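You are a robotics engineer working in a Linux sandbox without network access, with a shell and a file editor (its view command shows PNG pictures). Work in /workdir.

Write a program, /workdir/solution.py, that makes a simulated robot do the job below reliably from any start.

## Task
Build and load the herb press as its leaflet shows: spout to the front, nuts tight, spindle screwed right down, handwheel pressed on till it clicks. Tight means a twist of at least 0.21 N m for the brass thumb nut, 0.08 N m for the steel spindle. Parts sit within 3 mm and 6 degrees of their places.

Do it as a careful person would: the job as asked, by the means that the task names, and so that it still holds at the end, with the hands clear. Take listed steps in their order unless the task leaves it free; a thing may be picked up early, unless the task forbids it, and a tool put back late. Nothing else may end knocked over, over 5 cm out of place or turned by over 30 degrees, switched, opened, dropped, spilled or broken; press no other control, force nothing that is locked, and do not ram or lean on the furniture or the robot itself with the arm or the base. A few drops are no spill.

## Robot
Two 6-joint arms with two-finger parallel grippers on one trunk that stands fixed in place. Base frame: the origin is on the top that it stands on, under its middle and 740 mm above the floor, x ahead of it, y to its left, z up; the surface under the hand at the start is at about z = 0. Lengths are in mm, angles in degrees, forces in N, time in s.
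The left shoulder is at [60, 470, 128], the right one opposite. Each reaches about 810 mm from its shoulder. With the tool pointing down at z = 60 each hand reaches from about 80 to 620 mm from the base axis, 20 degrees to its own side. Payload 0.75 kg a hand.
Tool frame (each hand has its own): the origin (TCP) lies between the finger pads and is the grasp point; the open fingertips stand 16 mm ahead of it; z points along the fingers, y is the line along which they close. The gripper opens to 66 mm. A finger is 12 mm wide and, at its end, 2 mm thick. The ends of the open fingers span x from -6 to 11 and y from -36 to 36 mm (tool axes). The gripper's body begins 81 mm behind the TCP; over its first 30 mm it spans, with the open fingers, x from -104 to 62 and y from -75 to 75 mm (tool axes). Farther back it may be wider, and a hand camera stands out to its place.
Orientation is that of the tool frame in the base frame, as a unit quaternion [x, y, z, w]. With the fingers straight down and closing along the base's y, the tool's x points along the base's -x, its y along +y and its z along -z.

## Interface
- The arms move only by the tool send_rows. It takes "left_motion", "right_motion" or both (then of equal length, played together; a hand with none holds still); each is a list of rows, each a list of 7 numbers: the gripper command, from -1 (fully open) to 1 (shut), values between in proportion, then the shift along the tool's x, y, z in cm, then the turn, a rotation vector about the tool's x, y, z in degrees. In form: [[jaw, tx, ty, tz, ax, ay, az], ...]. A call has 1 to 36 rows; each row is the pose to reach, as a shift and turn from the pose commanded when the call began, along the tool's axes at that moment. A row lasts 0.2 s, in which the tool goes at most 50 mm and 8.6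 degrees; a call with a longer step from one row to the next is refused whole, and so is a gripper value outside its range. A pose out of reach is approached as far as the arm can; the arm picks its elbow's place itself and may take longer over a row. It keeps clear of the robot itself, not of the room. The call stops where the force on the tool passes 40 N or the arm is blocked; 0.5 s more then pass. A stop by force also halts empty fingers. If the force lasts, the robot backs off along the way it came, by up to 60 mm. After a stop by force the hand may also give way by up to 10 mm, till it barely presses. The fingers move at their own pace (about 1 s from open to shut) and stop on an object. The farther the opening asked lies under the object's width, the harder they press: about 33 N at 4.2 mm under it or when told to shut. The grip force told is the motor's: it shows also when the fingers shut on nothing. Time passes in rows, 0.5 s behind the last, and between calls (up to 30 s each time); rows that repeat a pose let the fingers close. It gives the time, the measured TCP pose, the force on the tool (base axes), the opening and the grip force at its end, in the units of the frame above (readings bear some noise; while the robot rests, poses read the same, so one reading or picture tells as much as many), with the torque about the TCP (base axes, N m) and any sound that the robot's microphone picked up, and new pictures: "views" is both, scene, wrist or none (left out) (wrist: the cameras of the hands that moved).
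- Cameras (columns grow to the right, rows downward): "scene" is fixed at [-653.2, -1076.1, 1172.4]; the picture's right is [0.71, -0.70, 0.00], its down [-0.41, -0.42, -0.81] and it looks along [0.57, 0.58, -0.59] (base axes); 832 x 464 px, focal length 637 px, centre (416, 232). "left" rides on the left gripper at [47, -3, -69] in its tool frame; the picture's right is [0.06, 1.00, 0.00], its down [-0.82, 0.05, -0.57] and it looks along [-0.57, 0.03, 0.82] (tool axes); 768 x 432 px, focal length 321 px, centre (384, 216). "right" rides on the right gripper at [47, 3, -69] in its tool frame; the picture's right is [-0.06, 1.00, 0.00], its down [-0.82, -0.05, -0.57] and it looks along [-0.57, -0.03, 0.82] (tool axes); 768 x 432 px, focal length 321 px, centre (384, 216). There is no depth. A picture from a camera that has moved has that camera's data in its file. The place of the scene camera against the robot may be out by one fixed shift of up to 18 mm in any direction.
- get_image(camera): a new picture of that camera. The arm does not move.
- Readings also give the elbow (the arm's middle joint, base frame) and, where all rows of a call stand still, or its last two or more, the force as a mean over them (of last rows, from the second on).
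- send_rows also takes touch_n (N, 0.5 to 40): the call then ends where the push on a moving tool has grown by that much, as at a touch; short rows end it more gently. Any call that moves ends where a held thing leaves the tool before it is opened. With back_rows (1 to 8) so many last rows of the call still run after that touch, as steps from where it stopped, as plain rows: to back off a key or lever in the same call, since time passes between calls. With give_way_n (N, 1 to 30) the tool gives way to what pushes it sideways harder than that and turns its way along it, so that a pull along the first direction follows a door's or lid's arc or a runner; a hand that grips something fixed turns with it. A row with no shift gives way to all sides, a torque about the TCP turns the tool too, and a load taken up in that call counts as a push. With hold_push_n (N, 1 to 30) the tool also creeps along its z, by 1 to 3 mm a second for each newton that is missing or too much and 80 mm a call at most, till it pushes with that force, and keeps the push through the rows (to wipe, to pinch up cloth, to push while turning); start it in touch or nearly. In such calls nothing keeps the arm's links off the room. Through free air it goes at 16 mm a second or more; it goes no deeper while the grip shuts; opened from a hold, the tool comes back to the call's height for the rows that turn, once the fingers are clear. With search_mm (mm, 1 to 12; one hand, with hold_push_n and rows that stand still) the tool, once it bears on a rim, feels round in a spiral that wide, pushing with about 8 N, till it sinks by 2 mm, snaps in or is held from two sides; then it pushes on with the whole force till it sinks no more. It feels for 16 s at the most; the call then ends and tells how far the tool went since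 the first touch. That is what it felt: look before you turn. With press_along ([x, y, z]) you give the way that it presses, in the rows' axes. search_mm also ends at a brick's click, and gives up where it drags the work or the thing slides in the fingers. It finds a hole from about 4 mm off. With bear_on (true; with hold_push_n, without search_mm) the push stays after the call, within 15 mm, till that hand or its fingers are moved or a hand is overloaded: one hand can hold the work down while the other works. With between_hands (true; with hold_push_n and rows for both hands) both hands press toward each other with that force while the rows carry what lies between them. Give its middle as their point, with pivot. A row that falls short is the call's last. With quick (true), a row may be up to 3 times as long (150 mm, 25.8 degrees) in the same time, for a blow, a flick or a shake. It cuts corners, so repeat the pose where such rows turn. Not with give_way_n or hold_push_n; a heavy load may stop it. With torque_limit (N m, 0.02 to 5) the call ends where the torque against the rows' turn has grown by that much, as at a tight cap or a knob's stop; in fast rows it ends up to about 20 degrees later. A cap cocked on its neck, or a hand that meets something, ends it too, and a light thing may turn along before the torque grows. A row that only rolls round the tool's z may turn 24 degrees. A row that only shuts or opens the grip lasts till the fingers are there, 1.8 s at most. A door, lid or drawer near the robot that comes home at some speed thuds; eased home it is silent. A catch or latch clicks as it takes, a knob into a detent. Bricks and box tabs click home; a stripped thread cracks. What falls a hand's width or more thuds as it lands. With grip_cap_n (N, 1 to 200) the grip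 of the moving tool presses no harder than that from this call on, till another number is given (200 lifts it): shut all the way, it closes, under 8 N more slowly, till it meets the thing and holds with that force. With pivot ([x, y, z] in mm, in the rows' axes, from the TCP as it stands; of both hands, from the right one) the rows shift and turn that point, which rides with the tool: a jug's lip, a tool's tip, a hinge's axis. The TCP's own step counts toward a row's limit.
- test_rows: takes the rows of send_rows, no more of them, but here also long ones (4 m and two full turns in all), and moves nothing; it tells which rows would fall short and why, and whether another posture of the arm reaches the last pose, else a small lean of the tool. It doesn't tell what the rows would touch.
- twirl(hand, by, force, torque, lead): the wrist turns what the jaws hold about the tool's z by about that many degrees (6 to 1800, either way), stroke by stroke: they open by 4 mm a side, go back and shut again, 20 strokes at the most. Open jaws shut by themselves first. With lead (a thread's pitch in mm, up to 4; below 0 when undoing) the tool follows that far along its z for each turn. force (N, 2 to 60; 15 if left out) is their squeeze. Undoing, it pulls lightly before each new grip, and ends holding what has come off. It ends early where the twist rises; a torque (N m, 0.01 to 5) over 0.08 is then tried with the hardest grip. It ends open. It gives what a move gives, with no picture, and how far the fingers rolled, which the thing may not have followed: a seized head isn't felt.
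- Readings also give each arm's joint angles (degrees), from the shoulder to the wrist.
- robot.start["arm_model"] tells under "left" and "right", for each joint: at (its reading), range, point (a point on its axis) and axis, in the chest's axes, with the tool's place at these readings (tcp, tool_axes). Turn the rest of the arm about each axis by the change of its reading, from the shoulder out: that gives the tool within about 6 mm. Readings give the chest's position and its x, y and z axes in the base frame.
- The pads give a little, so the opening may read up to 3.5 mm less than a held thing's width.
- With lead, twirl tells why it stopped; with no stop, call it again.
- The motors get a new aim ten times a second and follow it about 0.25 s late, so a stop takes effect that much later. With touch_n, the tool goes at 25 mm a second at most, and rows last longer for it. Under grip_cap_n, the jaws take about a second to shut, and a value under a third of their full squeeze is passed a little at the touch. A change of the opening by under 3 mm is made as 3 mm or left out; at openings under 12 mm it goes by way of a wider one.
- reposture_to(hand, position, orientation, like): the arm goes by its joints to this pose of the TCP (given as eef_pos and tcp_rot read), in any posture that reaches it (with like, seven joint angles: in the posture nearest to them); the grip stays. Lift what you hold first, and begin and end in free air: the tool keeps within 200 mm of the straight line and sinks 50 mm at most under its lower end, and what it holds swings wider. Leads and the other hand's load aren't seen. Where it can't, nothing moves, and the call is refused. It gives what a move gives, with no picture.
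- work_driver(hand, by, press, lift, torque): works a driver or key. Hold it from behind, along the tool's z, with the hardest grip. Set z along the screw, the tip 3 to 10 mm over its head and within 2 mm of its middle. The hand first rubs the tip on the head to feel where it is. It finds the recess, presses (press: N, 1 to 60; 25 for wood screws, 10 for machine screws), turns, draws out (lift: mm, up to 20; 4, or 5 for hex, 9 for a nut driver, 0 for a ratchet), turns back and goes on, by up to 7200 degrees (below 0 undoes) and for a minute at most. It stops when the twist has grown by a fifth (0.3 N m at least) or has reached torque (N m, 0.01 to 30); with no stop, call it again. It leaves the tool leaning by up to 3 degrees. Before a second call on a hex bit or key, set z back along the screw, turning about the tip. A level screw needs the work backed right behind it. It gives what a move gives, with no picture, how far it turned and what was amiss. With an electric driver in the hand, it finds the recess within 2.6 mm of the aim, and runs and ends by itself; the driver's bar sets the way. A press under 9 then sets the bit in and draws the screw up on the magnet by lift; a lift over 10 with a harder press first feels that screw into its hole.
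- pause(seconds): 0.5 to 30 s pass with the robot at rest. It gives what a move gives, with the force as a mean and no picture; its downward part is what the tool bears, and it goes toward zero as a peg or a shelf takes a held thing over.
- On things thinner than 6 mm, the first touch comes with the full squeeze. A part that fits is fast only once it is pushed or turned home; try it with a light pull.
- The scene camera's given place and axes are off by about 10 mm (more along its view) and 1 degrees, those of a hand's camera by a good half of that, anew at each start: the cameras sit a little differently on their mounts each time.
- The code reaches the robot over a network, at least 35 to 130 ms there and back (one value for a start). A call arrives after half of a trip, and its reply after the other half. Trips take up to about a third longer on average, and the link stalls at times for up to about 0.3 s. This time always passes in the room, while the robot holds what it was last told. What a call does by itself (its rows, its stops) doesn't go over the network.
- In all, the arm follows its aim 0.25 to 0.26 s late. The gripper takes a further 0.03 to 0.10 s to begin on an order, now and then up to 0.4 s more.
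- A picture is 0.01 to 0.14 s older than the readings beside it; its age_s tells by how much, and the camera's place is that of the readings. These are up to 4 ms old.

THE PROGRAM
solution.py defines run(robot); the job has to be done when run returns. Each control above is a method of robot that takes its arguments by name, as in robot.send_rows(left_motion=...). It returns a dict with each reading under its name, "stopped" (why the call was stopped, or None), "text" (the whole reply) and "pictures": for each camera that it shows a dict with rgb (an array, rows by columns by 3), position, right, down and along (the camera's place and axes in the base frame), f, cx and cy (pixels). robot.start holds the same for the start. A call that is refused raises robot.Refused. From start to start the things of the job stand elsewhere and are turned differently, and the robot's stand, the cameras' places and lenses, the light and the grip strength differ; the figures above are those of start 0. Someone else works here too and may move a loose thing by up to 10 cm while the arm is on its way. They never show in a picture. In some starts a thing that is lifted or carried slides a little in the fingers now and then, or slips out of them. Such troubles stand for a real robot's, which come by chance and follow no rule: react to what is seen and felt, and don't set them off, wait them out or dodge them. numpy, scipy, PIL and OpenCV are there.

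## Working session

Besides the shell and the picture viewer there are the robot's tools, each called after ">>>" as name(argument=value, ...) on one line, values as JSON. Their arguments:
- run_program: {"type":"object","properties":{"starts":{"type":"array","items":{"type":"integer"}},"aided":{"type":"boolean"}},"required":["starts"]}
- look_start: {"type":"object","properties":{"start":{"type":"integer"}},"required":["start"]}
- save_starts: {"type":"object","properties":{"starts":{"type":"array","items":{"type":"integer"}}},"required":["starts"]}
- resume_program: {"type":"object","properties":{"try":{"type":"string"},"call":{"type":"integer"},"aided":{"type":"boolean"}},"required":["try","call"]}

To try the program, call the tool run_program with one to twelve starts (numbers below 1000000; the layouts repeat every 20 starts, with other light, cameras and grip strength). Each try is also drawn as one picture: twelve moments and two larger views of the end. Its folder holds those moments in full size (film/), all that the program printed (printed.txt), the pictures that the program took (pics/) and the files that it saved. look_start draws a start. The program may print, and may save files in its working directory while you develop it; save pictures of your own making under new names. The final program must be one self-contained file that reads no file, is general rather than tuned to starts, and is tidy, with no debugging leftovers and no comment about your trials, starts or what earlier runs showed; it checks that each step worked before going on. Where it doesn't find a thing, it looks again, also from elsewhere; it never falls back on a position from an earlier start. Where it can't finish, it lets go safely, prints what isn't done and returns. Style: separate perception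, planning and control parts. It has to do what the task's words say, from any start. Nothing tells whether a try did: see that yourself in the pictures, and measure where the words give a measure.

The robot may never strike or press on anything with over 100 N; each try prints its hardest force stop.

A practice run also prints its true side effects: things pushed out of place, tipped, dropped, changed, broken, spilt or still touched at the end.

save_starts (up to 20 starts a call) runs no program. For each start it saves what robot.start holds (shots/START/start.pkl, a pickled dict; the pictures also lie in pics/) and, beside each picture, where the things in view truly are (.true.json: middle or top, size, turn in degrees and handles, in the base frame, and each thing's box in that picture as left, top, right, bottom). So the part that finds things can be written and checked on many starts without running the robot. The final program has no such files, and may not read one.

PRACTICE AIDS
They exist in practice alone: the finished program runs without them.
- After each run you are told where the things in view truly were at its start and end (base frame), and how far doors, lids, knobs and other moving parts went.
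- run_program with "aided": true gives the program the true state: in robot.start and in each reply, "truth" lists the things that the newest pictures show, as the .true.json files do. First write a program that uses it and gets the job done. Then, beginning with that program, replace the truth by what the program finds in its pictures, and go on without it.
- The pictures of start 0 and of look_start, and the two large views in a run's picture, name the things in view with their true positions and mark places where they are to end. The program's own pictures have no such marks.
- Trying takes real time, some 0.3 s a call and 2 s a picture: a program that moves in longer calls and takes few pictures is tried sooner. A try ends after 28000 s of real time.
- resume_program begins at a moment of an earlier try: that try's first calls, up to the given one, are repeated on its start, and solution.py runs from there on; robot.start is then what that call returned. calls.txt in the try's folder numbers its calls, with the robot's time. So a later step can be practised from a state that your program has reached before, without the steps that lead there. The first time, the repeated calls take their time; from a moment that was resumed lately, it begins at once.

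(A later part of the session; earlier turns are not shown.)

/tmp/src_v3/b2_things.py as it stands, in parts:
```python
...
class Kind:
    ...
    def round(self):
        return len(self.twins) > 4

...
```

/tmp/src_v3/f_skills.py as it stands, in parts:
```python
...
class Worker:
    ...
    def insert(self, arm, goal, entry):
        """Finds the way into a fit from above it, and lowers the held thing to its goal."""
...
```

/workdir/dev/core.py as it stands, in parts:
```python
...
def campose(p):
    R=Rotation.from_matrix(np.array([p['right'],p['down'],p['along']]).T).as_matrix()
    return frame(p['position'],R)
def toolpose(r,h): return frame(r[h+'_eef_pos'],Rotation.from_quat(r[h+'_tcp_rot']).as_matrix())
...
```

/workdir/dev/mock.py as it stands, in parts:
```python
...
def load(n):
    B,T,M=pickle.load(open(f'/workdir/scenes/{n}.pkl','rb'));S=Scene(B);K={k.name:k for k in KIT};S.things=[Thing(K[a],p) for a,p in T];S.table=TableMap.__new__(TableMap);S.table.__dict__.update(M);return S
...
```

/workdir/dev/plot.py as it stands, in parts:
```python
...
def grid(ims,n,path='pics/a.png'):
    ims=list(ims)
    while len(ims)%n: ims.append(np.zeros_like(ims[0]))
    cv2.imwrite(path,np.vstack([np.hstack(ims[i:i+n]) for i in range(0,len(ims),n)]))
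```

>>> run_program(starts=[43004,44000,45001,46003,47008,48010,49016,50019])

```text
start 43004: the program ran to its end; ended at 1465 s after 858 calls; force stops 1, the hardest at 41 N; side effects: none; picture: runs/058_start43004/film.png
truly, at the start (base frame, mm): drip pan middle [245.0, -270.0, 10.0], turned -75.0 degrees; brass sieve middle [350.0, 254.0, 27.0], turned -91.0 degrees; perforated cylinder middle [475.0, -244.0, 30.0], turned 81.0 degrees; herb bag middle [473.0, -23.0, 10.0], turned -35.0 degrees; white divider middle [349.0, 174.0, 25.0], turned -91.0 degrees; herb bag middle [437.0, -384.0, 10.0], turned 149.0 degrees; steel ram middle [460.0, -170.0, 15.0], turned 88.0 degrees; black pillar middle [487.0, 252.0, 59.0], turned -91.0 degrees; black pillar middle [486.0, 195.0, 59.0], turned -91.0 degrees; blue crossbeam middle [156.0, -43.0, 9.0], turned -166.0 degrees; brass thumb nut middle [422.0, 260.0, 18.0], turned -91.0 degrees; brass thumb nut middle [421.0, 210.0, 18.0], turned -91.0 degrees; steel spindle middle [425.0, 103.0, 11.0], turned -86.0 degrees; red handwheel middle [230.0, 174.0, 9.0], turned -65.0 degrees; wooden parts board middle [411.0, 208.0, 20.0], turned -91.0 degrees; green sprayer middle [280.0, -505.0, 46.0], turned -59.0 degrees
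truly, at the end (base frame, mm): drip pan middle [340.0, -50.0, 24.0], turned -90.0 degrees; brass sieve middle [350.0, -50.0, 23.0], turned -91.0 degrees; perforated cylinder middle [349.0, -50.0, 53.0], turned 112.0 degrees; steel ram middle [350.0, -51.0, 83.0], turned 103.0 degrees; black pillar middle [350.0, 23.0, 63.0], turned -122.0 degrees; black pillar middle [349.0, -122.0, 63.0], turned -91.0 degrees; blue crossbeam middle [349.0, -50.0, 121.0], turned 90.0 degrees; brass thumb nut middle [350.0, 22.0, 137.0], turned -138.0 degrees; brass thumb nut middle [350.0, -122.0, 137.0], turned 175.0 degrees; steel spindle middle [349.0, -50.0, 137.0], turned -89.0 degrees; red handwheel middle [349.0, -50.0, 173.0], turned -35.0 degrees; green sprayer middle [280.0, -505.0, 46.0], turned -59.0 degrees; green sprayer middle [230.0, -505.0, 46.0], turned 34.0 degrees; green sprayer middle [280.0, -555.0, 46.0], turned -28.0 degrees; green sprayer middle [230.0, -555.0, 46.0], turned 65.0 degrees; white roller ball middle [245.0, 430.0, 19.0], turned 90.0 degrees
The thumb nut is tightened to 0.36 N m.
The thumb nut is tightened to 0.35 N m.
Trying again: the spindle was missed by the fingers.
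Trying again: the spindle was missed by the fingers.
The spindle is tightened to 0.35 N m.
The handwheel has clicked home.
The press is built and loaded.

start 44000: the program ran to its end; ended at 1603 s after 667 calls; force stops 0; side effects: none; picture: runs/058_start44000/film.png
truly, at the start (base frame, mm): drip pan middle [142.0, -177.0, 10.0], turned -128.0 degrees; brass sieve middle [348.0, 334.0, 27.0], turned -92.0 degrees; perforated cylinder middle [261.0, -24.0, 30.0], turned 30.0 degrees; herb bag middle [474.0, 65.0, 10.0], turned 128.0 degrees; white divider middle [346.0, 254.0, 25.0], turned -92.0 degrees; herb bag middle [476.0, -361.0, 10.0], turned -87.0 degrees; steel ram middle [305.0, -103.0, 15.0], turned 4.0 degrees; black pillar middle [485.0, 330.0, 59.0], turned -92.0 degrees; black pillar middle [483.0, 273.0, 59.0], turned -92.0 degrees; blue crossbeam middle [406.0, -154.0, 9.0], turned -103.0 degrees; brass thumb nut middle [420.0, 339.0, 18.0], turned -92.0 degrees; brass thumb nut middle [419.0, 289.0, 18.0], turned -92.0 degrees; steel spindle middle [425.0, 235.0, 47.0], turned -92.0 degrees; red handwheel middle [176.0, 199.0, 9.0], turned 58.0 degrees; green sprayer middle [280.0, -405.0, 46.0], turned -59.0 degrees; wooden parts board middle [409.0, 287.0, 20.0], turned -92.0 degrees
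truly, at the end (base frame, mm): drip pan middle [142.0, -177.0, 10.0], turned -128.0 degrees; brass sieve middle [348.0, 334.0, 27.0], turned -92.0 degrees; perforated cylinder middle [261.0, -24.0, 30.0], turned 30.0 degrees; herb bag middle [474.0, 65.0, 10.0], turned 128.0 degrees; white divider middle [346.0, 254.0, 25.0], turned -92.0 degrees; herb bag middle [476.0, -361.0, 10.0], turned -87.0 degrees; steel ram middle [305.0, -103.0, 15.0], turned 4.0 degrees; black pillar middle [485.0, 330.0, 59.0], turned -92.0 degrees; black pillar middle [483.0, 273.0, 59.0], turned -92.0 degrees; blue crossbeam middle [406.0, -154.0, 9.0], turned -103.0 degrees; brass thumb nut middle [420.0, 339.0, 18.0], turned -92.0 degrees; brass thumb nut middle [419.0, 289.0, 18.0], turned -92.0 degrees; red handwheel middle [176.0, 199.0, 9.0], turned 58.0 degrees; green sprayer middle [280.0, -455.0, 46.0], turned -28.0 degrees; green sprayer middle [230.0, -455.0, 46.0], turned 65.0 degrees; green sprayer middle [280.0, -405.0, 46.0], turned -59.0 degrees
Trying again: the drip pan was not found.
Trying again: the drip pan was not found.
Trying again: the drip pan was not found.
Trying again: the drip pan was not found.
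Trying again: the drip pan was not found.
Trying again: the drip pan was not found.
Trying again: the drip pan was not found.
Trying again: the drip pan was not found.
Trying again: the drip pan was not found.
Trying again: the drip pan was not found.
Trying again: the drip pan was not found.
Stopped: the drip pan was not found. Not done: drip pan, sieve, cylinder, herb bag, divider, herb bag, ram, pillar, pillar, crossbeam, thumb nut, thumb nut, spindle, handwheel.

start 45001: the program ran to its end; ended at 1346 s after 810 calls; force stops 0; side effects: none; picture: runs/058_start45001/film.png
truly, at the start (base frame, mm): drip pan middle [245.0, -232.0, 10.0], turned -160.0 degrees; brass sieve middle [306.0, 306.0, 27.0], turned -81.0 degrees; perforated cylinder middle [106.0, 23.0, 30.0], turned -101.0 degrees; herb bag middle [397.0, -267.0, 10.0], turned 109.0 degrees; white divider middle [318.0, 227.0, 25.0], turned -81.0 degrees; herb bag middle [368.0, -176.0, 10.0], turned -155.0 degrees; steel ram middle [468.0, -10.0, 15.0], turned 61.0 degrees; black pillar middle [441.0, 326.0, 59.0], turned -81.0 degrees; black pillar middle [450.0, 270.0, 59.0], turned -81.0 degrees; blue crossbeam middle [182.0, -58.0, 9.0], turned -10.0 degrees; brass thumb nut middle [370.0, 331.0, 18.0], turned 69.0 degrees; brass thumb nut middle [384.0, 274.0, 18.0], turned -81.0 degrees; steel spindle middle [400.0, 222.0, 47.0], turned -81.0 degrees; red handwheel middle [183.0, 135.0, 9.0], turned -26.0 degrees; wooden parts board middle [374.0, 270.0, 20.0], turned -81.0 degrees; green sprayer middle [280.0, -455.0, 46.0], turned -59.0 degrees
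truly, at the end (base frame, mm): drip pan middle [339.0, 0.0, 24.0], turned -90.0 degrees; brass sieve middle [350.0, 0.0, 23.0], turned -96.0 degrees; perforated cylinder middle [349.0, 0.0, 53.0], turned 95.0 degrees; steel ram middle [349.0, -1.0, 83.0], turned 69.0 degrees; black pillar middle [350.0, -72.0, 63.0], turned -95.0 degrees; black pillar middle [350.0, 73.0, 63.0], turned -112.0 degrees; blue crossbeam middle [350.0, -1.0, 121.0], turned -90.0 degrees; brass thumb nut middle [350.0, 72.0, 137.0], turned -5.0 degrees; brass thumb nut middle [350.0, -72.0, 137.0], turned -70.0 degrees; steel spindle middle [350.0, -1.0, 137.0], turned -95.0 degrees; red handwheel middle [350.0, -1.0, 173.0], turned 4.0 degrees; green sprayer middle [280.0, -455.0, 46.0], turned -59.0 degrees; green sprayer middle [230.0, -455.0, 46.0], turned 34.0 degrees; green sprayer middle [280.0, -505.0, 46.0], turned -28.0 degrees; green sprayer middle [230.0, -505.0, 46.0], turned 65.0 degrees; green sprayer middle [280.0, -555.0, 46.0], turned 3.0 degrees
Trying again: the ram slipped from the fingers.
The thumb nut is tightened to 0.39 N m.
The thumb nut is tightened to 0.34 N m.
The spindle is tightened to 0.27 N m.
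The handwheel has clicked home.
The press is built and loaded.

start 46003: the program ran to its end; ended at 1133 s after 736 calls; force stops 0; side effects: none; picture: runs/058_start46003/film.png
truly, at the start (base frame, mm): drip pan middle [461.0, 59.0, 10.0], turned 170.0 degrees; brass sieve middle [338.0, 310.0, 27.0], turned -80.0 degrees; perforated cylinder middle [299.0, -123.0, 30.0], turned 78.0 degrees; herb bag middle [221.0, -128.0, 10.0], turned -120.0 degrees; white divider middle [351.0, 231.0, 25.0], turned -80.0 degrees; herb bag middle [469.0, -159.0, 10.0], turned -103.0 degrees; steel ram middle [530.0, -229.0, 15.0], turned -165.0 degrees; black pillar middle [482.0, 277.0, 59.0], turned -80.0 degrees; blue crossbeam middle [139.0, -79.0, 9.0], turned 101.0 degrees; brass thumb nut middle [407.0, 329.0, 18.0], turned -80.0 degrees; brass thumb nut middle [416.0, 280.0, 18.0], turned -80.0 degrees; steel spindle middle [449.0, 152.0, 11.0], turned 135.0 degrees; red handwheel middle [145.0, 192.0, 9.0], turned -36.0 degrees; green sprayer middle [280.0, -405.0, 46.0], turned -59.0 degrees; wooden parts board middle [406.0, 276.0, 20.0], turned -80.0 degrees; green sprayer middle [230.0, -405.0, 46.0], turned 34.0 degrees
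truly, at the end (base frame, mm): drip pan middle [339.0, 51.0, 24.0], turned -91.0 degrees; brass sieve middle [350.0, 50.0, 23.0], turned -96.0 degrees; perforated cylinder middle [350.0, 50.0, 53.0], turned -131.0 degrees; steel ram middle [349.0, 49.0, 83.0], turned -149.0 degrees; black pillar middle [350.0, 122.0, 63.0], turned -110.0 degrees; black pillar middle [350.0, -22.0, 63.0], turned -111.0 degrees; blue crossbeam middle [349.0, 49.0, 121.0], turned 90.0 degrees; brass thumb nut middle [350.0, 122.0, 137.0], turned -128.0 degrees; brass thumb nut middle [350.0, -22.0, 137.0], turned 171.0 degrees; steel spindle middle [349.0, 49.0, 137.0], turned -146.0 degrees; red handwheel middle [349.0, 49.0, 173.0], turned 9.0 degrees; green sprayer middle [280.0, -455.0, 46.0], turned -28.0 degrees; green sprayer middle [230.0, -455.0, 46.0], turned 65.0 degrees; green sprayer middle [280.0, -405.0, 46.0], turned -59.0 degrees; green sprayer middle [230.0, -405.0, 46.0], turned 34.0 degrees; green sprayer middle [280.0, -505.0, 46.0], turned 3.0 degrees
The thumb nut is tightened to 0.32 N m.
The thumb nut is tightened to 0.33 N m.
The spindle is tightened to 0.34 N m.
The handwheel has clicked home.
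The press is built and loaded.

start 47008: the program ran to its end; ended at 1128 s after 739 calls; force stops 0; side effects: none; picture: runs/058_start47008/film.png
truly, at the start (base frame, mm): drip pan middle [220.0, -142.0, 10.0], turned 123.0 degrees; brass sieve middle [298.0, 375.0, 27.0], turned -90.0 degrees; perforated cylinder middle [110.0, 103.0, 30.0], turned -93.0 degrees; herb bag middle [227.0, 58.0, 10.0], turned -94.0 degrees; white divider middle [299.0, 295.0, 25.0], turned -90.0 degrees; herb bag middle [405.0, -138.0, 10.0], turned 160.0 degrees; steel ram middle [516.0, -169.0, 15.0], turned 3.0 degrees; black pillar middle [435.0, 375.0, 59.0], turned -90.0 degrees; black pillar middle [435.0, 318.0, 59.0], turned -90.0 degrees; blue crossbeam middle [141.0, 209.0, 9.0], turned -165.0 degrees; brass thumb nut middle [370.0, 382.0, 18.0], turned -90.0 degrees; brass thumb nut middle [370.0, 332.0, 18.0], turned -90.0 degrees; steel spindle middle [379.0, 278.0, 47.0], turned -90.0 degrees; red handwheel middle [125.0, 309.0, 9.0], turned 64.0 degrees; wooden parts board middle [360.0, 330.0, 20.0], turned -90.0 degrees; press leaflet middle [607.0, 118.0, 133.0], turned -88.0 degrees
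truly, at the end (base frame, mm): drip pan middle [339.0, 98.0, 24.0], turned -86.0 degrees; brass sieve middle [350.0, 99.0, 23.0], turned -105.0 degrees; perforated cylinder middle [350.0, 100.0, 53.0], turned -107.0 degrees; steel ram middle [351.0, 100.0, 83.0], turned 17.0 degrees; black pillar middle [350.0, 173.0, 63.0], turned -119.0 degrees; black pillar middle [350.0, 29.0, 63.0], turned -119.0 degrees; blue crossbeam middle [349.0, 101.0, 121.0], turned 90.0 degrees; brass thumb nut middle [350.0, 172.0, 137.0], turned -139.0 degrees; brass thumb nut middle [350.0, 28.0, 137.0], turned -125.0 degrees; steel spindle middle [349.0, 101.0, 137.0], turned -90.0 degrees; red handwheel middle [349.0, 101.0, 173.0], turned 34.0 degrees; green sprayer middle [280.0, -455.0, 46.0], turned 3.0 degrees; green sprayer middle [230.0, -455.0, 46.0], turned 96.0 degrees; green sprayer middle [280.0, -405.0, 46.0], turned -28.0 degrees; green sprayer middle [230.0, -405.0, 46.0], turned 65.0 degrees; green sprayer middle [280.0, -355.0, 46.0], turned -59.0 degrees
The thumb nut is tightened to 0.37 N m.
The thumb nut is tightened to 0.33 N m.
The spindle is tightened to 0.26 N m.
The handwheel has clicked home.
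The press is built and loaded.

start 48010: the program ran to its end; ended at 1250 s after 779 calls; force stops 0; side effects: none; picture: runs/058_start48010/film.png
truly, at the start (base frame, mm): drip pan middle [459.0, -83.0, 10.0], turned -4.0 degrees; brass sieve middle [343.0, 351.0, 27.0], turned -94.0 degrees; perforated cylinder middle [232.0, -262.0, 30.0], turned 130.0 degrees; herb bag middle [324.0, -270.0, 10.0], turned 31.0 degrees; white divider middle [338.0, 271.0, 25.0], turned -94.0 degrees; herb bag middle [359.0, -165.0, 10.0], turned -124.0 degrees; steel ram middle [597.0, -223.0, 15.0], turned 165.0 degrees; black pillar middle [480.0, 342.0, 59.0], turned -94.0 degrees; black pillar middle [476.0, 285.0, 59.0], turned -94.0 degrees; blue crossbeam middle [225.0, -25.0, 9.0], turned -107.0 degrees; brass thumb nut middle [415.0, 353.0, 18.0], turned -94.0 degrees; brass thumb nut middle [412.0, 303.0, 18.0], turned -94.0 degrees; steel spindle middle [444.0, 187.0, 11.0], turned -104.0 degrees; red handwheel middle [228.0, 264.0, 9.0], turned -25.0 degrees; green sprayer middle [280.0, -405.0, 46.0], turned -59.0 degrees; green sprayer middle [280.0, -455.0, 46.0], turned -28.0 degrees
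truly, at the end (base frame, mm): drip pan middle [339.0, 50.0, 24.0], turned -91.0 degrees; brass sieve middle [350.0, 50.0, 23.0], turned -124.0 degrees; perforated cylinder middle [350.0, 50.0, 53.0], turned -96.0 degrees; steel ram middle [350.0, 49.0, 83.0], turned 180.0 degrees; black pillar middle [350.0, 122.0, 63.0], turned -124.0 degrees; blue crossbeam middle [349.0, 50.0, 121.0], turned -90.0 degrees; brass thumb nut middle [350.0, 122.0, 137.0], turned -143.0 degrees; brass thumb nut middle [350.0, -22.0, 137.0], turned -83.0 degrees; red handwheel middle [349.0, 50.0, 173.0], turned 49.0 degrees; green sprayer middle [280.0, -455.0, 46.0], turned -28.0 degrees; green sprayer middle [230.0, -455.0, 46.0], turned 65.0 degrees; green sprayer middle [280.0, -405.0, 46.0], turned -59.0 degrees; green sprayer middle [230.0, -405.0, 46.0], turned 34.0 degrees; green sprayer middle [280.0, -505.0, 46.0], turned 3.0 degrees; green sprayer middle [230.0, -505.0, 46.0], turned 96.0 degrees; pink sprayer holder middle [255.0, -455.0, 24.0], turned -90.0 degrees
The thumb nut is tightened to 0.36 N m.
The thumb nut is tightened to 0.36 N m.
The spindle is tightened to 0.28 N m.
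The handwheel has clicked home.
The press is built and loaded.

start 49016: the program ran to its end; ended at 1166 s after 750 calls; force stops 0; side effects: none; picture: runs/058_start49016/film.png
truly, at the start (base frame, mm): drip pan middle [222.0, -222.0, 10.0], turned -67.0 degrees; brass sieve middle [304.0, 313.0, 27.0], turned -81.0 degrees; perforated cylinder middle [456.0, 22.0, 30.0], turned 101.0 degrees; herb bag middle [268.0, 51.0, 10.0], turned -131.0 degrees; white divider middle [317.0, 234.0, 25.0], turned -81.0 degrees; herb bag middle [647.0, -114.0, 10.0], turned -155.0 degrees; steel ram middle [393.0, -154.0, 15.0], turned 75.0 degrees; black pillar middle [439.0, 335.0, 59.0], turned -81.0 degrees; black pillar middle [448.0, 279.0, 59.0], turned -81.0 degrees; blue crossbeam middle [180.0, 43.0, 9.0], turned -104.0 degrees; brass thumb nut middle [373.0, 332.0, 18.0], turned -81.0 degrees; brass thumb nut middle [382.0, 282.0, 18.0], turned -81.0 degrees; steel spindle middle [398.0, 230.0, 47.0], turned -81.0 degrees; red handwheel middle [167.0, 185.0, 9.0], turned 80.0 degrees; wooden parts board middle [372.0, 279.0, 20.0], turned -81.0 degrees; green sprayer middle [280.0, -405.0, 46.0], turned -59.0 degrees
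truly, at the end (base frame, mm): drip pan middle [340.0, 50.0, 24.0], turned -91.0 degrees; brass sieve middle [351.0, 50.0, 23.0], turned -170.0 degrees; perforated cylinder middle [350.0, 50.0, 53.0], turned 147.0 degrees; steel ram middle [350.0, 49.0, 83.0], turned 75.0 degrees; black pillar middle [350.0, -21.0, 63.0], turned -126.0 degrees; black pillar middle [350.0, 123.0, 63.0], turned -111.0 degrees; blue crossbeam middle [349.0, 50.0, 121.0], turned -90.0 degrees; brass thumb nut middle [350.0, 122.0, 137.0], turned -128.0 degrees; brass thumb nut middle [350.0, -22.0, 137.0], turned -129.0 degrees; steel spindle middle [349.0, 50.0, 137.0], turned -116.0 degrees; red handwheel middle [349.0, 50.0, 173.0], turned 82.0 degrees; green sprayer middle [280.0, -455.0, 46.0], turned -28.0 degrees; green sprayer middle [230.0, -455.0, 46.0], turned 65.0 degrees; green sprayer middle [280.0, -405.0, 46.0], turned -59.0 degrees; green sprayer middle [280.0, -505.0, 46.0], turned 3.0 degrees; green sprayer middle [230.0, -405.0, 46.0], turned 34.0 degrees
Trying again: the drip pan slipped from the fingers.
The thumb nut is tightened to 0.36 N m.
The thumb nut is tightened to 0.35 N m.
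Trying again: the spindle slipped from the fingers.
The spindle is tightened to 0.38 N m.
The handwheel has clicked home.
The press is built and loaded.

start 50019: the program ran to its end; ended at 1237 s after 786 calls; force stops 0; side effects: none; picture: runs/058_start50019/film.png
truly, at the start (base frame, mm): drip pan middle [250.0, -328.0, 10.0], turned 121.0 degrees; brass sieve middle [291.0, 243.0, 27.0], turned -97.0 degrees; perforated cylinder middle [102.0, -76.0, 30.0], turned 46.0 degrees; herb bag middle [410.0, -200.0, 10.0], turned 80.0 degrees; white divider middle [281.0, 164.0, 25.0], turned -97.0 degrees; herb bag middle [466.0, -27.0, 10.0], turned -23.0 degrees; steel ram middle [492.0, -354.0, 15.0], turned 101.0 degrees; black pillar middle [427.0, 226.0, 59.0], turned -97.0 degrees; black pillar middle [420.0, 170.0, 59.0], turned -97.0 degrees; blue crossbeam middle [241.0, -76.0, 9.0], turned -98.0 degrees; brass thumb nut middle [363.0, 241.0, 18.0], turned -97.0 degrees; brass thumb nut middle [357.0, 192.0, 18.0], turned -97.0 degrees; steel spindle middle [359.0, 137.0, 47.0], turned -97.0 degrees; red handwheel middle [138.0, 109.0, 9.0], turned 135.0 degrees; white roller ball middle [320.0, 430.0, 19.0], turned 90.0 degrees; white roller ball middle [245.0, 430.0, 19.0], turned 90.0 degrees
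truly, at the end (base frame, mm): drip pan middle [339.0, -50.0, 24.0], turned -89.0 degrees; brass sieve middle [350.0, -49.0, 23.0], turned -95.0 degrees; perforated cylinder middle [350.0, -49.0, 53.0], turned 61.0 degrees; steel ram middle [350.0, -50.0, 83.0], turned 116.0 degrees; black pillar middle [350.0, 22.0, 63.0], turned -128.0 degrees; black pillar middle [349.0, -121.0, 63.0], turned -141.0 degrees; blue crossbeam middle [350.0, -49.0, 121.0], turned -90.0 degrees; brass thumb nut middle [350.0, 22.0, 137.0], turned -146.0 degrees; brass thumb nut middle [350.0, -122.0, 137.0], turned 105.0 degrees; steel spindle middle [350.0, -49.0, 137.0], turned -112.0 degrees; red handwheel middle [350.0, -49.0, 173.0], turned -165.0 degrees; green sprayer middle [280.0, -505.0, 46.0], turned -59.0 degrees; green sprayer middle [230.0, -505.0, 46.0], turned 34.0 degrees; green sprayer middle [280.0, -555.0, 46.0], turned -28.0 degrees; green sprayer middle [230.0, -555.0, 46.0], turned 65.0 degrees; white roller ball middle [245.0, 430.0, 19.0], turned 90.0 degrees
The thumb nut is tightened to 0.36 N m.
The thumb nut is tightened to 0.36 N m.
The spindle is tightened to 0.39 N m.
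The handwheel has clicked home.
The press is built and loaded.
```

View /workdir/runs/058_start44000/film.png

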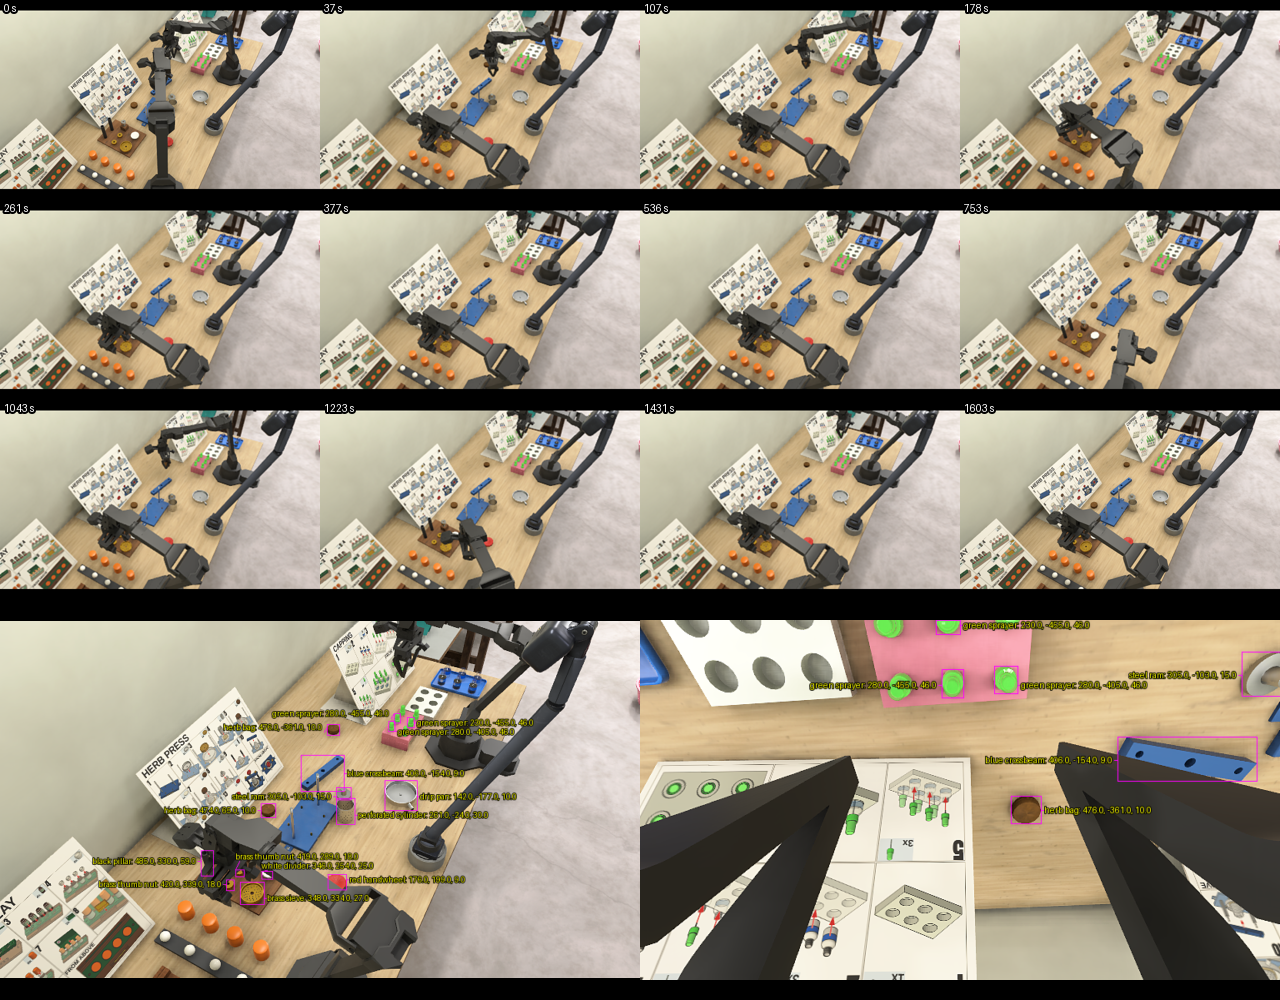

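```bash
cd /workdir && ls runs/058_start44000/pics | head -70 | tr '\n' ' '; ls runs/058_start44000/pics | wc -l; sed -n 36,70p runs/058_start44000/calls.txt; cat dev/plot.py; sed -n '/Ranges of redness/,$p' src/b2_things.py
```

```text
000_left.json 000_left.png 000_right.json 000_right.png 000_scene.json 000_scene.png 006_left.json 006_left.png 008_left.json 008_left.png 010_left.json 010_left.png 012_left.json 012_left.png 015_left.json 015_left.png 017_left.json 017_left.png 019_left.json 019_left.png 022_left.json 022_left.png 024_left.json 024_left.png 028_right.json 028_right.png 030_right.json 030_right.png 033_right.json 033_right.png 035_right.json 035_right.png 037_right.json 037_right.png 040_right.json 040_right.png 042_right.json 042_right.png 044_right.json 044_right.png 047_right.json 047_right.png 051_right.json 051_right.png 054_right.json 054_right.png 057_right.json 057_right.png 059_right.json 059_right.png 062_right.json 062_right.png 064_right.json 064_right.png 067_right.json 067_right.png 070_right.json 070_right.png 072_right.json 072_right.png 076_left.json 076_left.png 078_left.json 078_left.png 083_right.json 083_right.png 085_right.json 085_right.png 089_left.json 089_left.png 562
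36 38.4 s get_image
37 40.2 s send_rows
38 40.3 s get_image
39 44.7 s send_rows
40 44.8 s get_image
41 49.2 s send_rows
42 75.5 s send_rows
43 75.5 s get_image
44 76.4 s reposture_to
45 78.6 s send_rows
46 78.6 s get_image
47 82.4 s send_rows
48 82.5 s get_image
49 84.8 s send_rows
50 84.9 s get_image
51 91.4 s send_rows
52 91.4 s get_image
53 93.7 s send_rows
54 93.7 s get_image
55 100.9 s send_rows
56 101.0 s get_image
57 106.8 s send_rows
58 106.8 s get_image
59 109.1 s send_rows
60 109.2 s get_image
61 118.0 s send_rows
62 120.6 s send_rows
63 120.7 s get_image
64 123.0 s send_rows
65 123.0 s get_image
66 130.2 s reposture_to
67 132.9 s send_rows
68 134.5 s send_rows
69 134.6 s get_image
70 136.8 s send_rows
import cv2,numpy as np
COL=[(200,0,0),(0,0,220),(0,150,0),(150,0,150),(0,150,200),(100,100,100)]
def panel(series,title='',W=320,H=230,line=False):
    im=np.full((H,W,3),255,'u1')
    X=np.concatenate([np.asarray(s[0],float) for s in series]);Y=np.concatenate([np.asarray(s[1],float) for s in series])
    x0,x1,y0,y1=X.min(),X.max()+1e-9,Y.min(),Y.max()+1e-9
    fx=lambda x:int(10+(x-x0)/(x1-x0)*(W-20));fy=lambda y:int(H-15-(y-y0)/(y1-y0)*(H-35))
    if x0<0<x1:cv2.line(im,(fx(0),0),(fx(0),H),(200,200,200))
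    if y0<0<y1:cv2.line(im,(0,fy(0)),(W,fy(0)),(200,200,200))
    for k,(x,y) in enumerate(series):
        pts=[(fx(a),fy(b)) for a,b in zip(x,y)]
        for p in pts: cv2.circle(im,p,2,COL[k%6],-1)
        if line: cv2.polylines(im,[np.array(pts)],False,COL[k%6])
    cv2.putText(im,f'{title} y[{y0:.2f},{y1:.2f}]',(5,12),0,.42,0);cv2.putText(im,f'x[{x0:.1f},{x1:.1f}]',(5,H-3),0,.42,0)
    cv2.rectangle(im,(0,0),(W-1,H-1),0)
    return im
def grid(ims,n,path='pics/a.png'):
    ims=list(ims)
    while len(ims)%n: ims.append(np.zeros_like(ims[0]))
    cv2.imwrite(path,np.vstack([np.hstack(ims[i:i+n]) for i in range(0,len(ims),n)]))
# Ranges of redness, blueness and brightness, as logarithms against the table's wood.
WOOD = (-0.04, 0.04), (-0.06, 0.06), (-0.4, 0.4)
SHADED_WOOD = (-0.05, 0.04), (-0.07, 0.07), (-1.5, -0.4)
DARK_WOOD = (0.09, 0.22), (-0.14, 0.02), (-1.1, -0.4)
STEEL = (-0.2, -0.1), (0.12, 0.32), (-0.55, 0.6)
MIRROR = (-0.2, -0.03), (0.08, 0.32), (-0.7, 0.6)
WHITE = (-0.2, -0.07), (0.14, 0.34), (0.1, 0.7)
BLACK = (-0.2, 0.0), (0.0, 0.32), (-2.5, -0.7)
YELLOW = (0.0, 0.2), (-1.15, -0.6), (-0.9, 0.5)
BROWN = (0.14, 0.27), (-0.45, -0.26), (-1.2, -0.45)
DIM_BROWN = (0.13, 0.3), (-0.45, -0.02), (-3.5, -0.45)
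DEEP_BLUE = (-0.75, -0.38), (0.48, 0.8), (-0.9, 0.2)
RED = (0.6, 1.2), (0.03, 0.28), (-1.4, -0.2)

SLIGHT_LEANS = (0, 8, 16, 25)
PAN = Kind("drip pan", pan_shape(), 49, 20, 14, STEEL, twins(1),
           grasps(19.5, 11, 3, (0, 10, 20, 30), 47.5, range(120, 421, 12)))
SIEVE = Kind("sieve", sieve_shape(), 30, 10, 8, YELLOW, twins(24),
             grasps(10, 7, 60, SLIGHT_LEANS) + grasps(8.5, 4, 60, (45,)) + grasps(5.5, 4, 60, (135,)),
             PEDESTAL_TOP, (90, 180))
CYLINDER = Kind("cylinder", cylinder_shape(), 25.5, 60, 59, SHADED_WOOD, twins(24),
                grasps(60, 20, 51, (*SLIGHT_LEANS, 35, 45, 55)) + grasps(42, 24, 51, (90,)), 0, (90,), side_tone=STEEL)
BAG = Kind("herb bag", bag_shape(), 22, 20, 19, BROWN, twins(24, 20), grasps(19, 11, 43), 0, (90,), tilt_shows=False)
DIVIDER = Kind("divider", divider_shape(), 22, 6, 5.3, WHITE, twins(24, 6), grasps(6, 4.2, 44, (0, 8, 16)),
               PEDESTAL_TOP, tilt_shows=False)
RAM = Kind("ram", ram_shape(), 22.5, 30, 8.5, STEEL, twins(24), grasps(30, 15, 18) + grasps(9, 10, 45, (90, 135)),
           0, (45, 90, 122, 180), side_tone=MIRROR)
PILLAR = Kind("pillar", pillar_shape(), 9, 98, 95, BLACK, twins(24, 98),
              grasps(98, 24, 18) + grasps(92, 9, 18, (45, 55)) + grasps(55, 12, 18, (90,)), BOARD_TOP, (90,), 27)
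BEAM = Kind("crossbeam", beam_shape(), 88, 18, 17, DEEP_BLUE, twins(2, 18),
            grasps(18, 14, 28, (*SLIGHT_LEANS, 35, 45), turns=(90,))
            + canted(grasps(18, 14, 28, (16, 35), turns=(90,)), 14))
NUT = Kind("thumb nut", nut_shape(), 14, 15, 14, YELLOW, twins(24),
           grasps(15, 9.5, 28, (3, *SLIGHT_LEANS), pad=0) + grasps(10, 5, 28, (45, 90, 135)),
           BOARD_TOP, (90, 180), tilt_shows=False)
SPINDLE = Kind("spindle", spindle_shape(), 13, 75, 64.1, STEEL, twins(24),
               polished(grasps(64.7, 12, 25.5, (2, 4, *SLIGHT_LEANS, 35, 45, 52, 60, 70, 81, 91, 102), pad=0)),
               BOARD_TOP, (81,), 27)
HANDWHEEL = Kind("handwheel", handwheel_shape(), 27.5, 18, 16, RED, twins(24),
                 grasps(17, 12, 54, SLIGHT_LEANS) + grasps(13, 6, 54, (45, 90, 135)), 0, (90, 180), tilt_shows=False)
KIT = (PAN, BEAM, CYLINDER, SIEVE, HANDWHEEL, BAG, BAG, DIVIDER, RAM, PILLAR, PILLAR, NUT, NUT, SPINDLE)


@dataclass(eq=False)
class Thing:
    """A part and where it is believed to be or, if it is lost, where it was last; misses are places where it wasn't."""
    kind: Kind
    pose: np.ndarray
    lost: bool = False
    misses: list = field(default_factory=list)

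    @property
    def body(self):
        return Body(self.kind.shape, self.pose)

    @property
    def middle(self):
        return carry(self.pose, (0, 0, self.kind.height / 2))

    @property
    def top(self):
        return carry(self.pose, (0, 0, self.kind.height))


@dataclass
class Step:
    """One picture of the leaflet: a part, its place on the base, and how it gets there.

    It goes on the part of the kind `on`, whose middle it may leave by `play` to be nearer to its place.
    It first meets anything at the height `entry`, and is let go at the height `release`, if that is
    above its place. A part that guides loose ones is set anew if it is farther than `within` from
    its place. A threaded part has a pitch and is to be tightened to a twist.
    """
    kind: Kind
    place: tuple
    entry: float
    on: Kind = None
    release: float = None
    play: float = 0.0
    within: float = np.inf
    pitch: float = None
    twist: float = None


CYLINDER_FLOOR, CYLINDER_TOP, RAM_TOP, BEAM_TOP = 23.0, 83.0, 99.0, 130.0
LEAFLET = (
    Step(PAN, (0, 0, PLATE_TOP), 22),
    Step(SIEVE, (0, 0, 18), 23, PAN, play=1.0),
    Step(CYLINDER, (0, 0, CYLINDER_FLOOR), 28, SIEVE, play=1.1, within=1.4),
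    Step(BAG, (0, 0, CYLINDER_FLOOR), CYLINDER_TOP, CYLINDER, CYLINDER_TOP - 6.5),
    Step(DIVIDER, (0, 0, CYLINDER_FLOOR + 20), CYLINDER_TOP, CYLINDER, CYLINDER_TOP - 0.8),
    Step(BAG, (0, 0, CYLINDER_FLOOR + 26), CYLINDER_TOP, CYLINDER, CYLINDER_TOP - 6.5),
    Step(RAM, (0, 0, CYLINDER_FLOOR + 46), CYLINDER_TOP, CYLINDER, play=0.6),
    Step(PILLAR, (0, ROD_Y, PLATE_TOP), ROD_TOP),
    Step(PILLAR, (0, -ROD_Y, PLATE_TOP), ROD_TOP),
    Step(BEAM, (0, 0, BEAM_TOP - 18), ROD_TOP),
    Step(NUT, (0, ROD_Y, BEAM_TOP), ROD_TOP, release=ROD_TOP - 5, pitch=1.25, twist=0.21),
    Step(NUT, (0, -ROD_Y, BEAM_TOP), ROD_TOP, release=ROD_TOP - 5, pitch=1.25, twist=0.21),
    Step(SPINDLE, (0, 0, RAM_TOP), BEAM_TOP, BEAM, BEAM_TOP - 22, pitch=1.75, twist=0.08),
    Step(HANDWHEEL, (0, 0, RAM_TOP + 65), RAM_TOP + SPINDLE.height, SPINDLE, RAM_TOP + 66),
)
```

```bash
cd /workdir && cat > dev/sheet.py <<'EOF'
# contact sheet of a run's pictures around a point: python3 dev/sheet.py run x y z size count
import sys,glob,json,cv2,numpy as np
sys.path.insert(0,'dev')
from plot import grid
run=sys.argv[1];P=np.array(sys.argv[2:5],float);size=float(sys.argv[5]);n=int(sys.argv[6]);first=int(sys.argv[7]) if len(sys.argv)>7 else 0;ims=[]
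for f in sorted(glob.glob(f'runs/{run}/pics/*_[lr]*.json'),key=lambda f:int(f.split('/')[-1].split('_')[0])):
    if int(f.split('/')[-1].split('_')[0])<first: continue
    c=json.load(open(f));d=P-c['position'];z=d@c['along']
    if z<30: continue
    p=np.array([d@c['right'],d@c['down']])/z*c['f']+[384,216]
    if not(0<p[0]<768 and 0<p[1]<432): continue
    s=size*c['f']/z;k=s/256;im=cv2.imread(f[:-4]+'png')
    im=cv2.warpAffine(im,np.array([[k,0,p[0]-s/2],[0,k,p[1]-s/2]]),(256,256),flags=cv2.INTER_CUBIC|cv2.WARP_INVERSE_MAP)
    cv2.putText(im,f.split('/')[-1][:-5],(4,14),0,.5,(0,0,255),1,cv2.LINE_AA);ims.append(im)
    if len(ims)==n: break
grid(ims,5)
EOF
python3 dev/sheet.py 058_start44000 142 -177 10 220 15
```

```text
(no output)
```

View /workdir/pics/a.png

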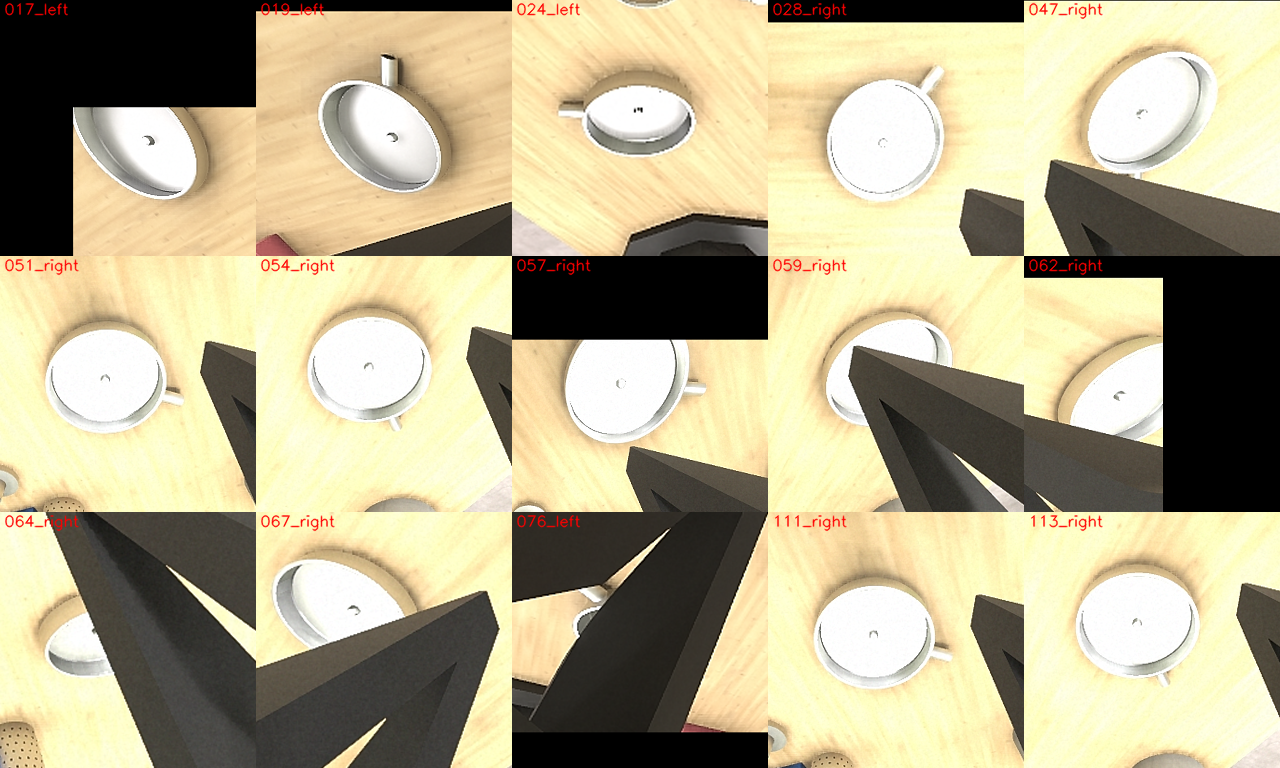

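```bash
cd /workdir && cat > dev/expo.py <<'EOF'
# commonest table colour in each start's first hand pictures
import glob,cv2,numpy as np,sys,re
seen={}
for d in sorted(glob.glob('runs/*_start*'))+sorted(glob.glob('shots/*')):
    n=int(re.findall(r'\d+',d)[-1])
    for side in('left','right'):
        f=glob.glob(f'{d}/pics/*000_{side}.png')+glob.glob(f'{d}/pics/{side}.png')
        if f and (n,side) not in seen:
            im=cv2.imread(f[0])[::3,::3,::-1].reshape(-1,3).astype(float);L=np.log(im+6)
            ok=(im[:,1]>50)&(L[:,0]-L[:,1]>-.02)&(L[:,0]-L[:,1]<.33)&(L[:,2]-L[:,1]<-.12)&(L[:,2]-L[:,1]>-.55)
            m=np.median(im[ok],0);seen[n,side]=(m,(im[ok][:,0]>=253).mean(),(im[ok][:,1]>=253).mean())
rows=sorted(seen.items(),key=lambda kv:kv[1][0][1]+kv[1][0][2])
print(len(rows));k=int(sys.argv[1]) if sys.argv[1:] else 12
for (n,s),(m,a,b) in rows[:k]+rows[-k:]: print(n,s,m,'clipped R %.2f G %.2f'%(a,b))
M=np.array([v[0] for v in seen.values()]);print(np.percentile(M,[0,5,25,50,75,95,100],axis=0))
u=np.array([v[1]<.05 for v in seen.values()]);L=np.log(M[u]+6);print('redness',np.percentile(L[:,0]-L[:,1],[0,5,50,95,100]).round(3),'blueness',np.percentile(L[:,2]-L[:,1],[0,5,50,95,100]).round(3))
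EOF
ls shots | tr '\n' ' '; ls shots/0 shots/0/pics; python3 dev/expo.py
```

```text
0 1 10 11 12 13 14 15 16 17 18 19 2 3 4 5 6 7 8 9 shots/0:
pics
start.pkl

shots/0/pics:
000_left.json
000_left.png
000_left.true.json
000_right.json
000_right.png
000_right.true.json
000_scene.json
000_scene.png
000_scene.true.json
138
18009 left [99. 89. 70.] clipped R 0.00 G 0.00
16 left [124. 113.  91.] clipped R 0.00 G 0.00
11 right [129. 117.  87.] clipped R 0.00 G 0.00
7 left [149. 129.  93.] clipped R 0.00 G 0.00
11011 right [141. 127.  96.] clipped R 0.00 G 0.00
37010 right [148. 130.  95.] clipped R 0.00 G 0.00
42019 left [150. 131.  94.] clipped R 0.00 G 0.00
22015 left [155. 132.  98.] clipped R 0.00 G 0.00
35006 right [150. 133.  98.] clipped R 0.00 G 0.00
45001 left [155. 134.  98.] clipped R 0.00 G 0.00
48010 left [150. 133. 100.] clipped R 0.00 G 0.00
4 left [158. 135. 100.] clipped R 0.00 G 0.00
10 left [200. 181. 135.] clipped R 0.00 G 0.00
0 left [221. 187. 136.] clipped R 0.08 G 0.00
38012 right [208. 182. 141.] clipped R 0.00 G 0.00
39013 right [218. 185. 138.] clipped R 0.05 G 0.00
44000 left [218. 186. 138.] clipped R 0.03 G 0.00
17 right [211. 187. 140.] clipped R 0.00 G 0.00
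20013 right [213. 185. 142.] clipped R 0.01 G 0.00
24017 right [203. 189. 147.] clipped R 0.00 G 0.00
20013 left [226. 195. 146.] clipped R 0.23 G 0.01
47008 right [222. 195. 153.] clipped R 0.03 G 0.00
21014 left [245. 214. 164.] clipped R 0.34 G 0.01
44000 right [251. 229. 172.] clipped R 0.45 G 0.23
[[ 99.    89.    70.  ]
 [148.85 131.85  96.85]
 [166.   144.   107.  ]
 [178.   154.5  116.  ]
 [191.   165.75 124.  ]
 [215.45 186.15 140.15]
 [251.   229.   172.  ]]
redness [0.028 0.088 0.13  0.179 0.222] blueness [-0.35  -0.32  -0.278 -0.233 -0.204]
```

View /workdir/runs/058_start44000/pics/033_right.png

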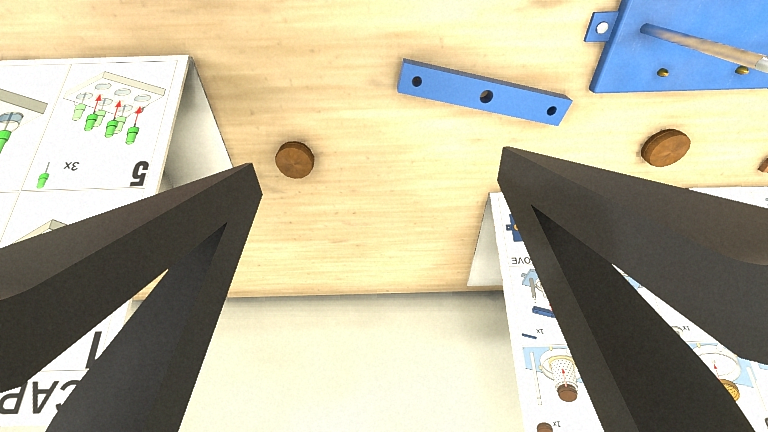

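>>> save_starts(starts=[100000,100001,100002,100003,100004,100005,100006,100007,100008,100009,100010,100011,100012,100013,100014,100015,100016,100017,100018,100019])

```text
shots/100000: start.pkl, pics/000_scene.true.json, pics/000_right.true.json, pics/000_left.true.json
shots/100001: start.pkl, pics/000_scene.true.json, pics/000_right.true.json, pics/000_left.true.json
shots/100002: start.pkl, pics/000_scene.true.json, pics/000_right.true.json, pics/000_left.true.json
shots/100003: start.pkl, pics/000_scene.true.json, pics/000_right.true.json, pics/000_left.true.json
shots/100004: start.pkl, pics/000_scene.true.json, pics/000_right.true.json, pics/000_left.true.json
shots/100005: start.pkl, pics/000_scene.true.json, pics/000_right.true.json, pics/000_left.true.json
shots/100006: start.pkl, pics/000_scene.true.json, pics/000_right.true.json, pics/000_left.true.json
shots/100007: start.pkl, pics/000_scene.true.json, pics/000_right.true.json, pics/000_left.true.json
shots/100008: start.pkl, pics/000_scene.true.json, pics/000_right.true.json, pics/000_left.true.json
shots/100009: start.pkl, pics/000_scene.true.json, pics/000_right.true.json, pics/000_left.true.json
shots/100010: start.pkl, pics/000_scene.true.json, pics/000_right.true.json, pics/000_left.true.json
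shots/100011: start.pkl, pics/000_scene.true.json, pics/000_right.true.json, pics/000_left.true.json
shots/100012: start.pkl, pics/000_scene.true.json, pics/000_right.true.json, pics/000_left.true.json
shots/100013: start.pkl, pics/000_scene.true.json, pics/000_right.true.json, pics/000_left.true.json
shots/100014: start.pkl, pics/000_scene.true.json, pics/000_right.true.json, pics/000_left.true.json
shots/100015: start.pkl, pics/000_scene.true.json, pics/000_right.true.json, pics/000_left.true.json
shots/100016: start.pkl, pics/000_scene.true.json, pics/000_right.true.json, pics/000_left.true.json
shots/100017: start.pkl, pics/000_scene.true.json, pics/000_right.true.json, pics/000_left.true.json
shots/100018: start.pkl, pics/000_scene.true.json, pics/000_right.true.json, pics/000_left.true.json
shots/100019: start.pkl, pics/000_scene.true.json, pics/000_right.true.json, pics/000_left.true.json
```

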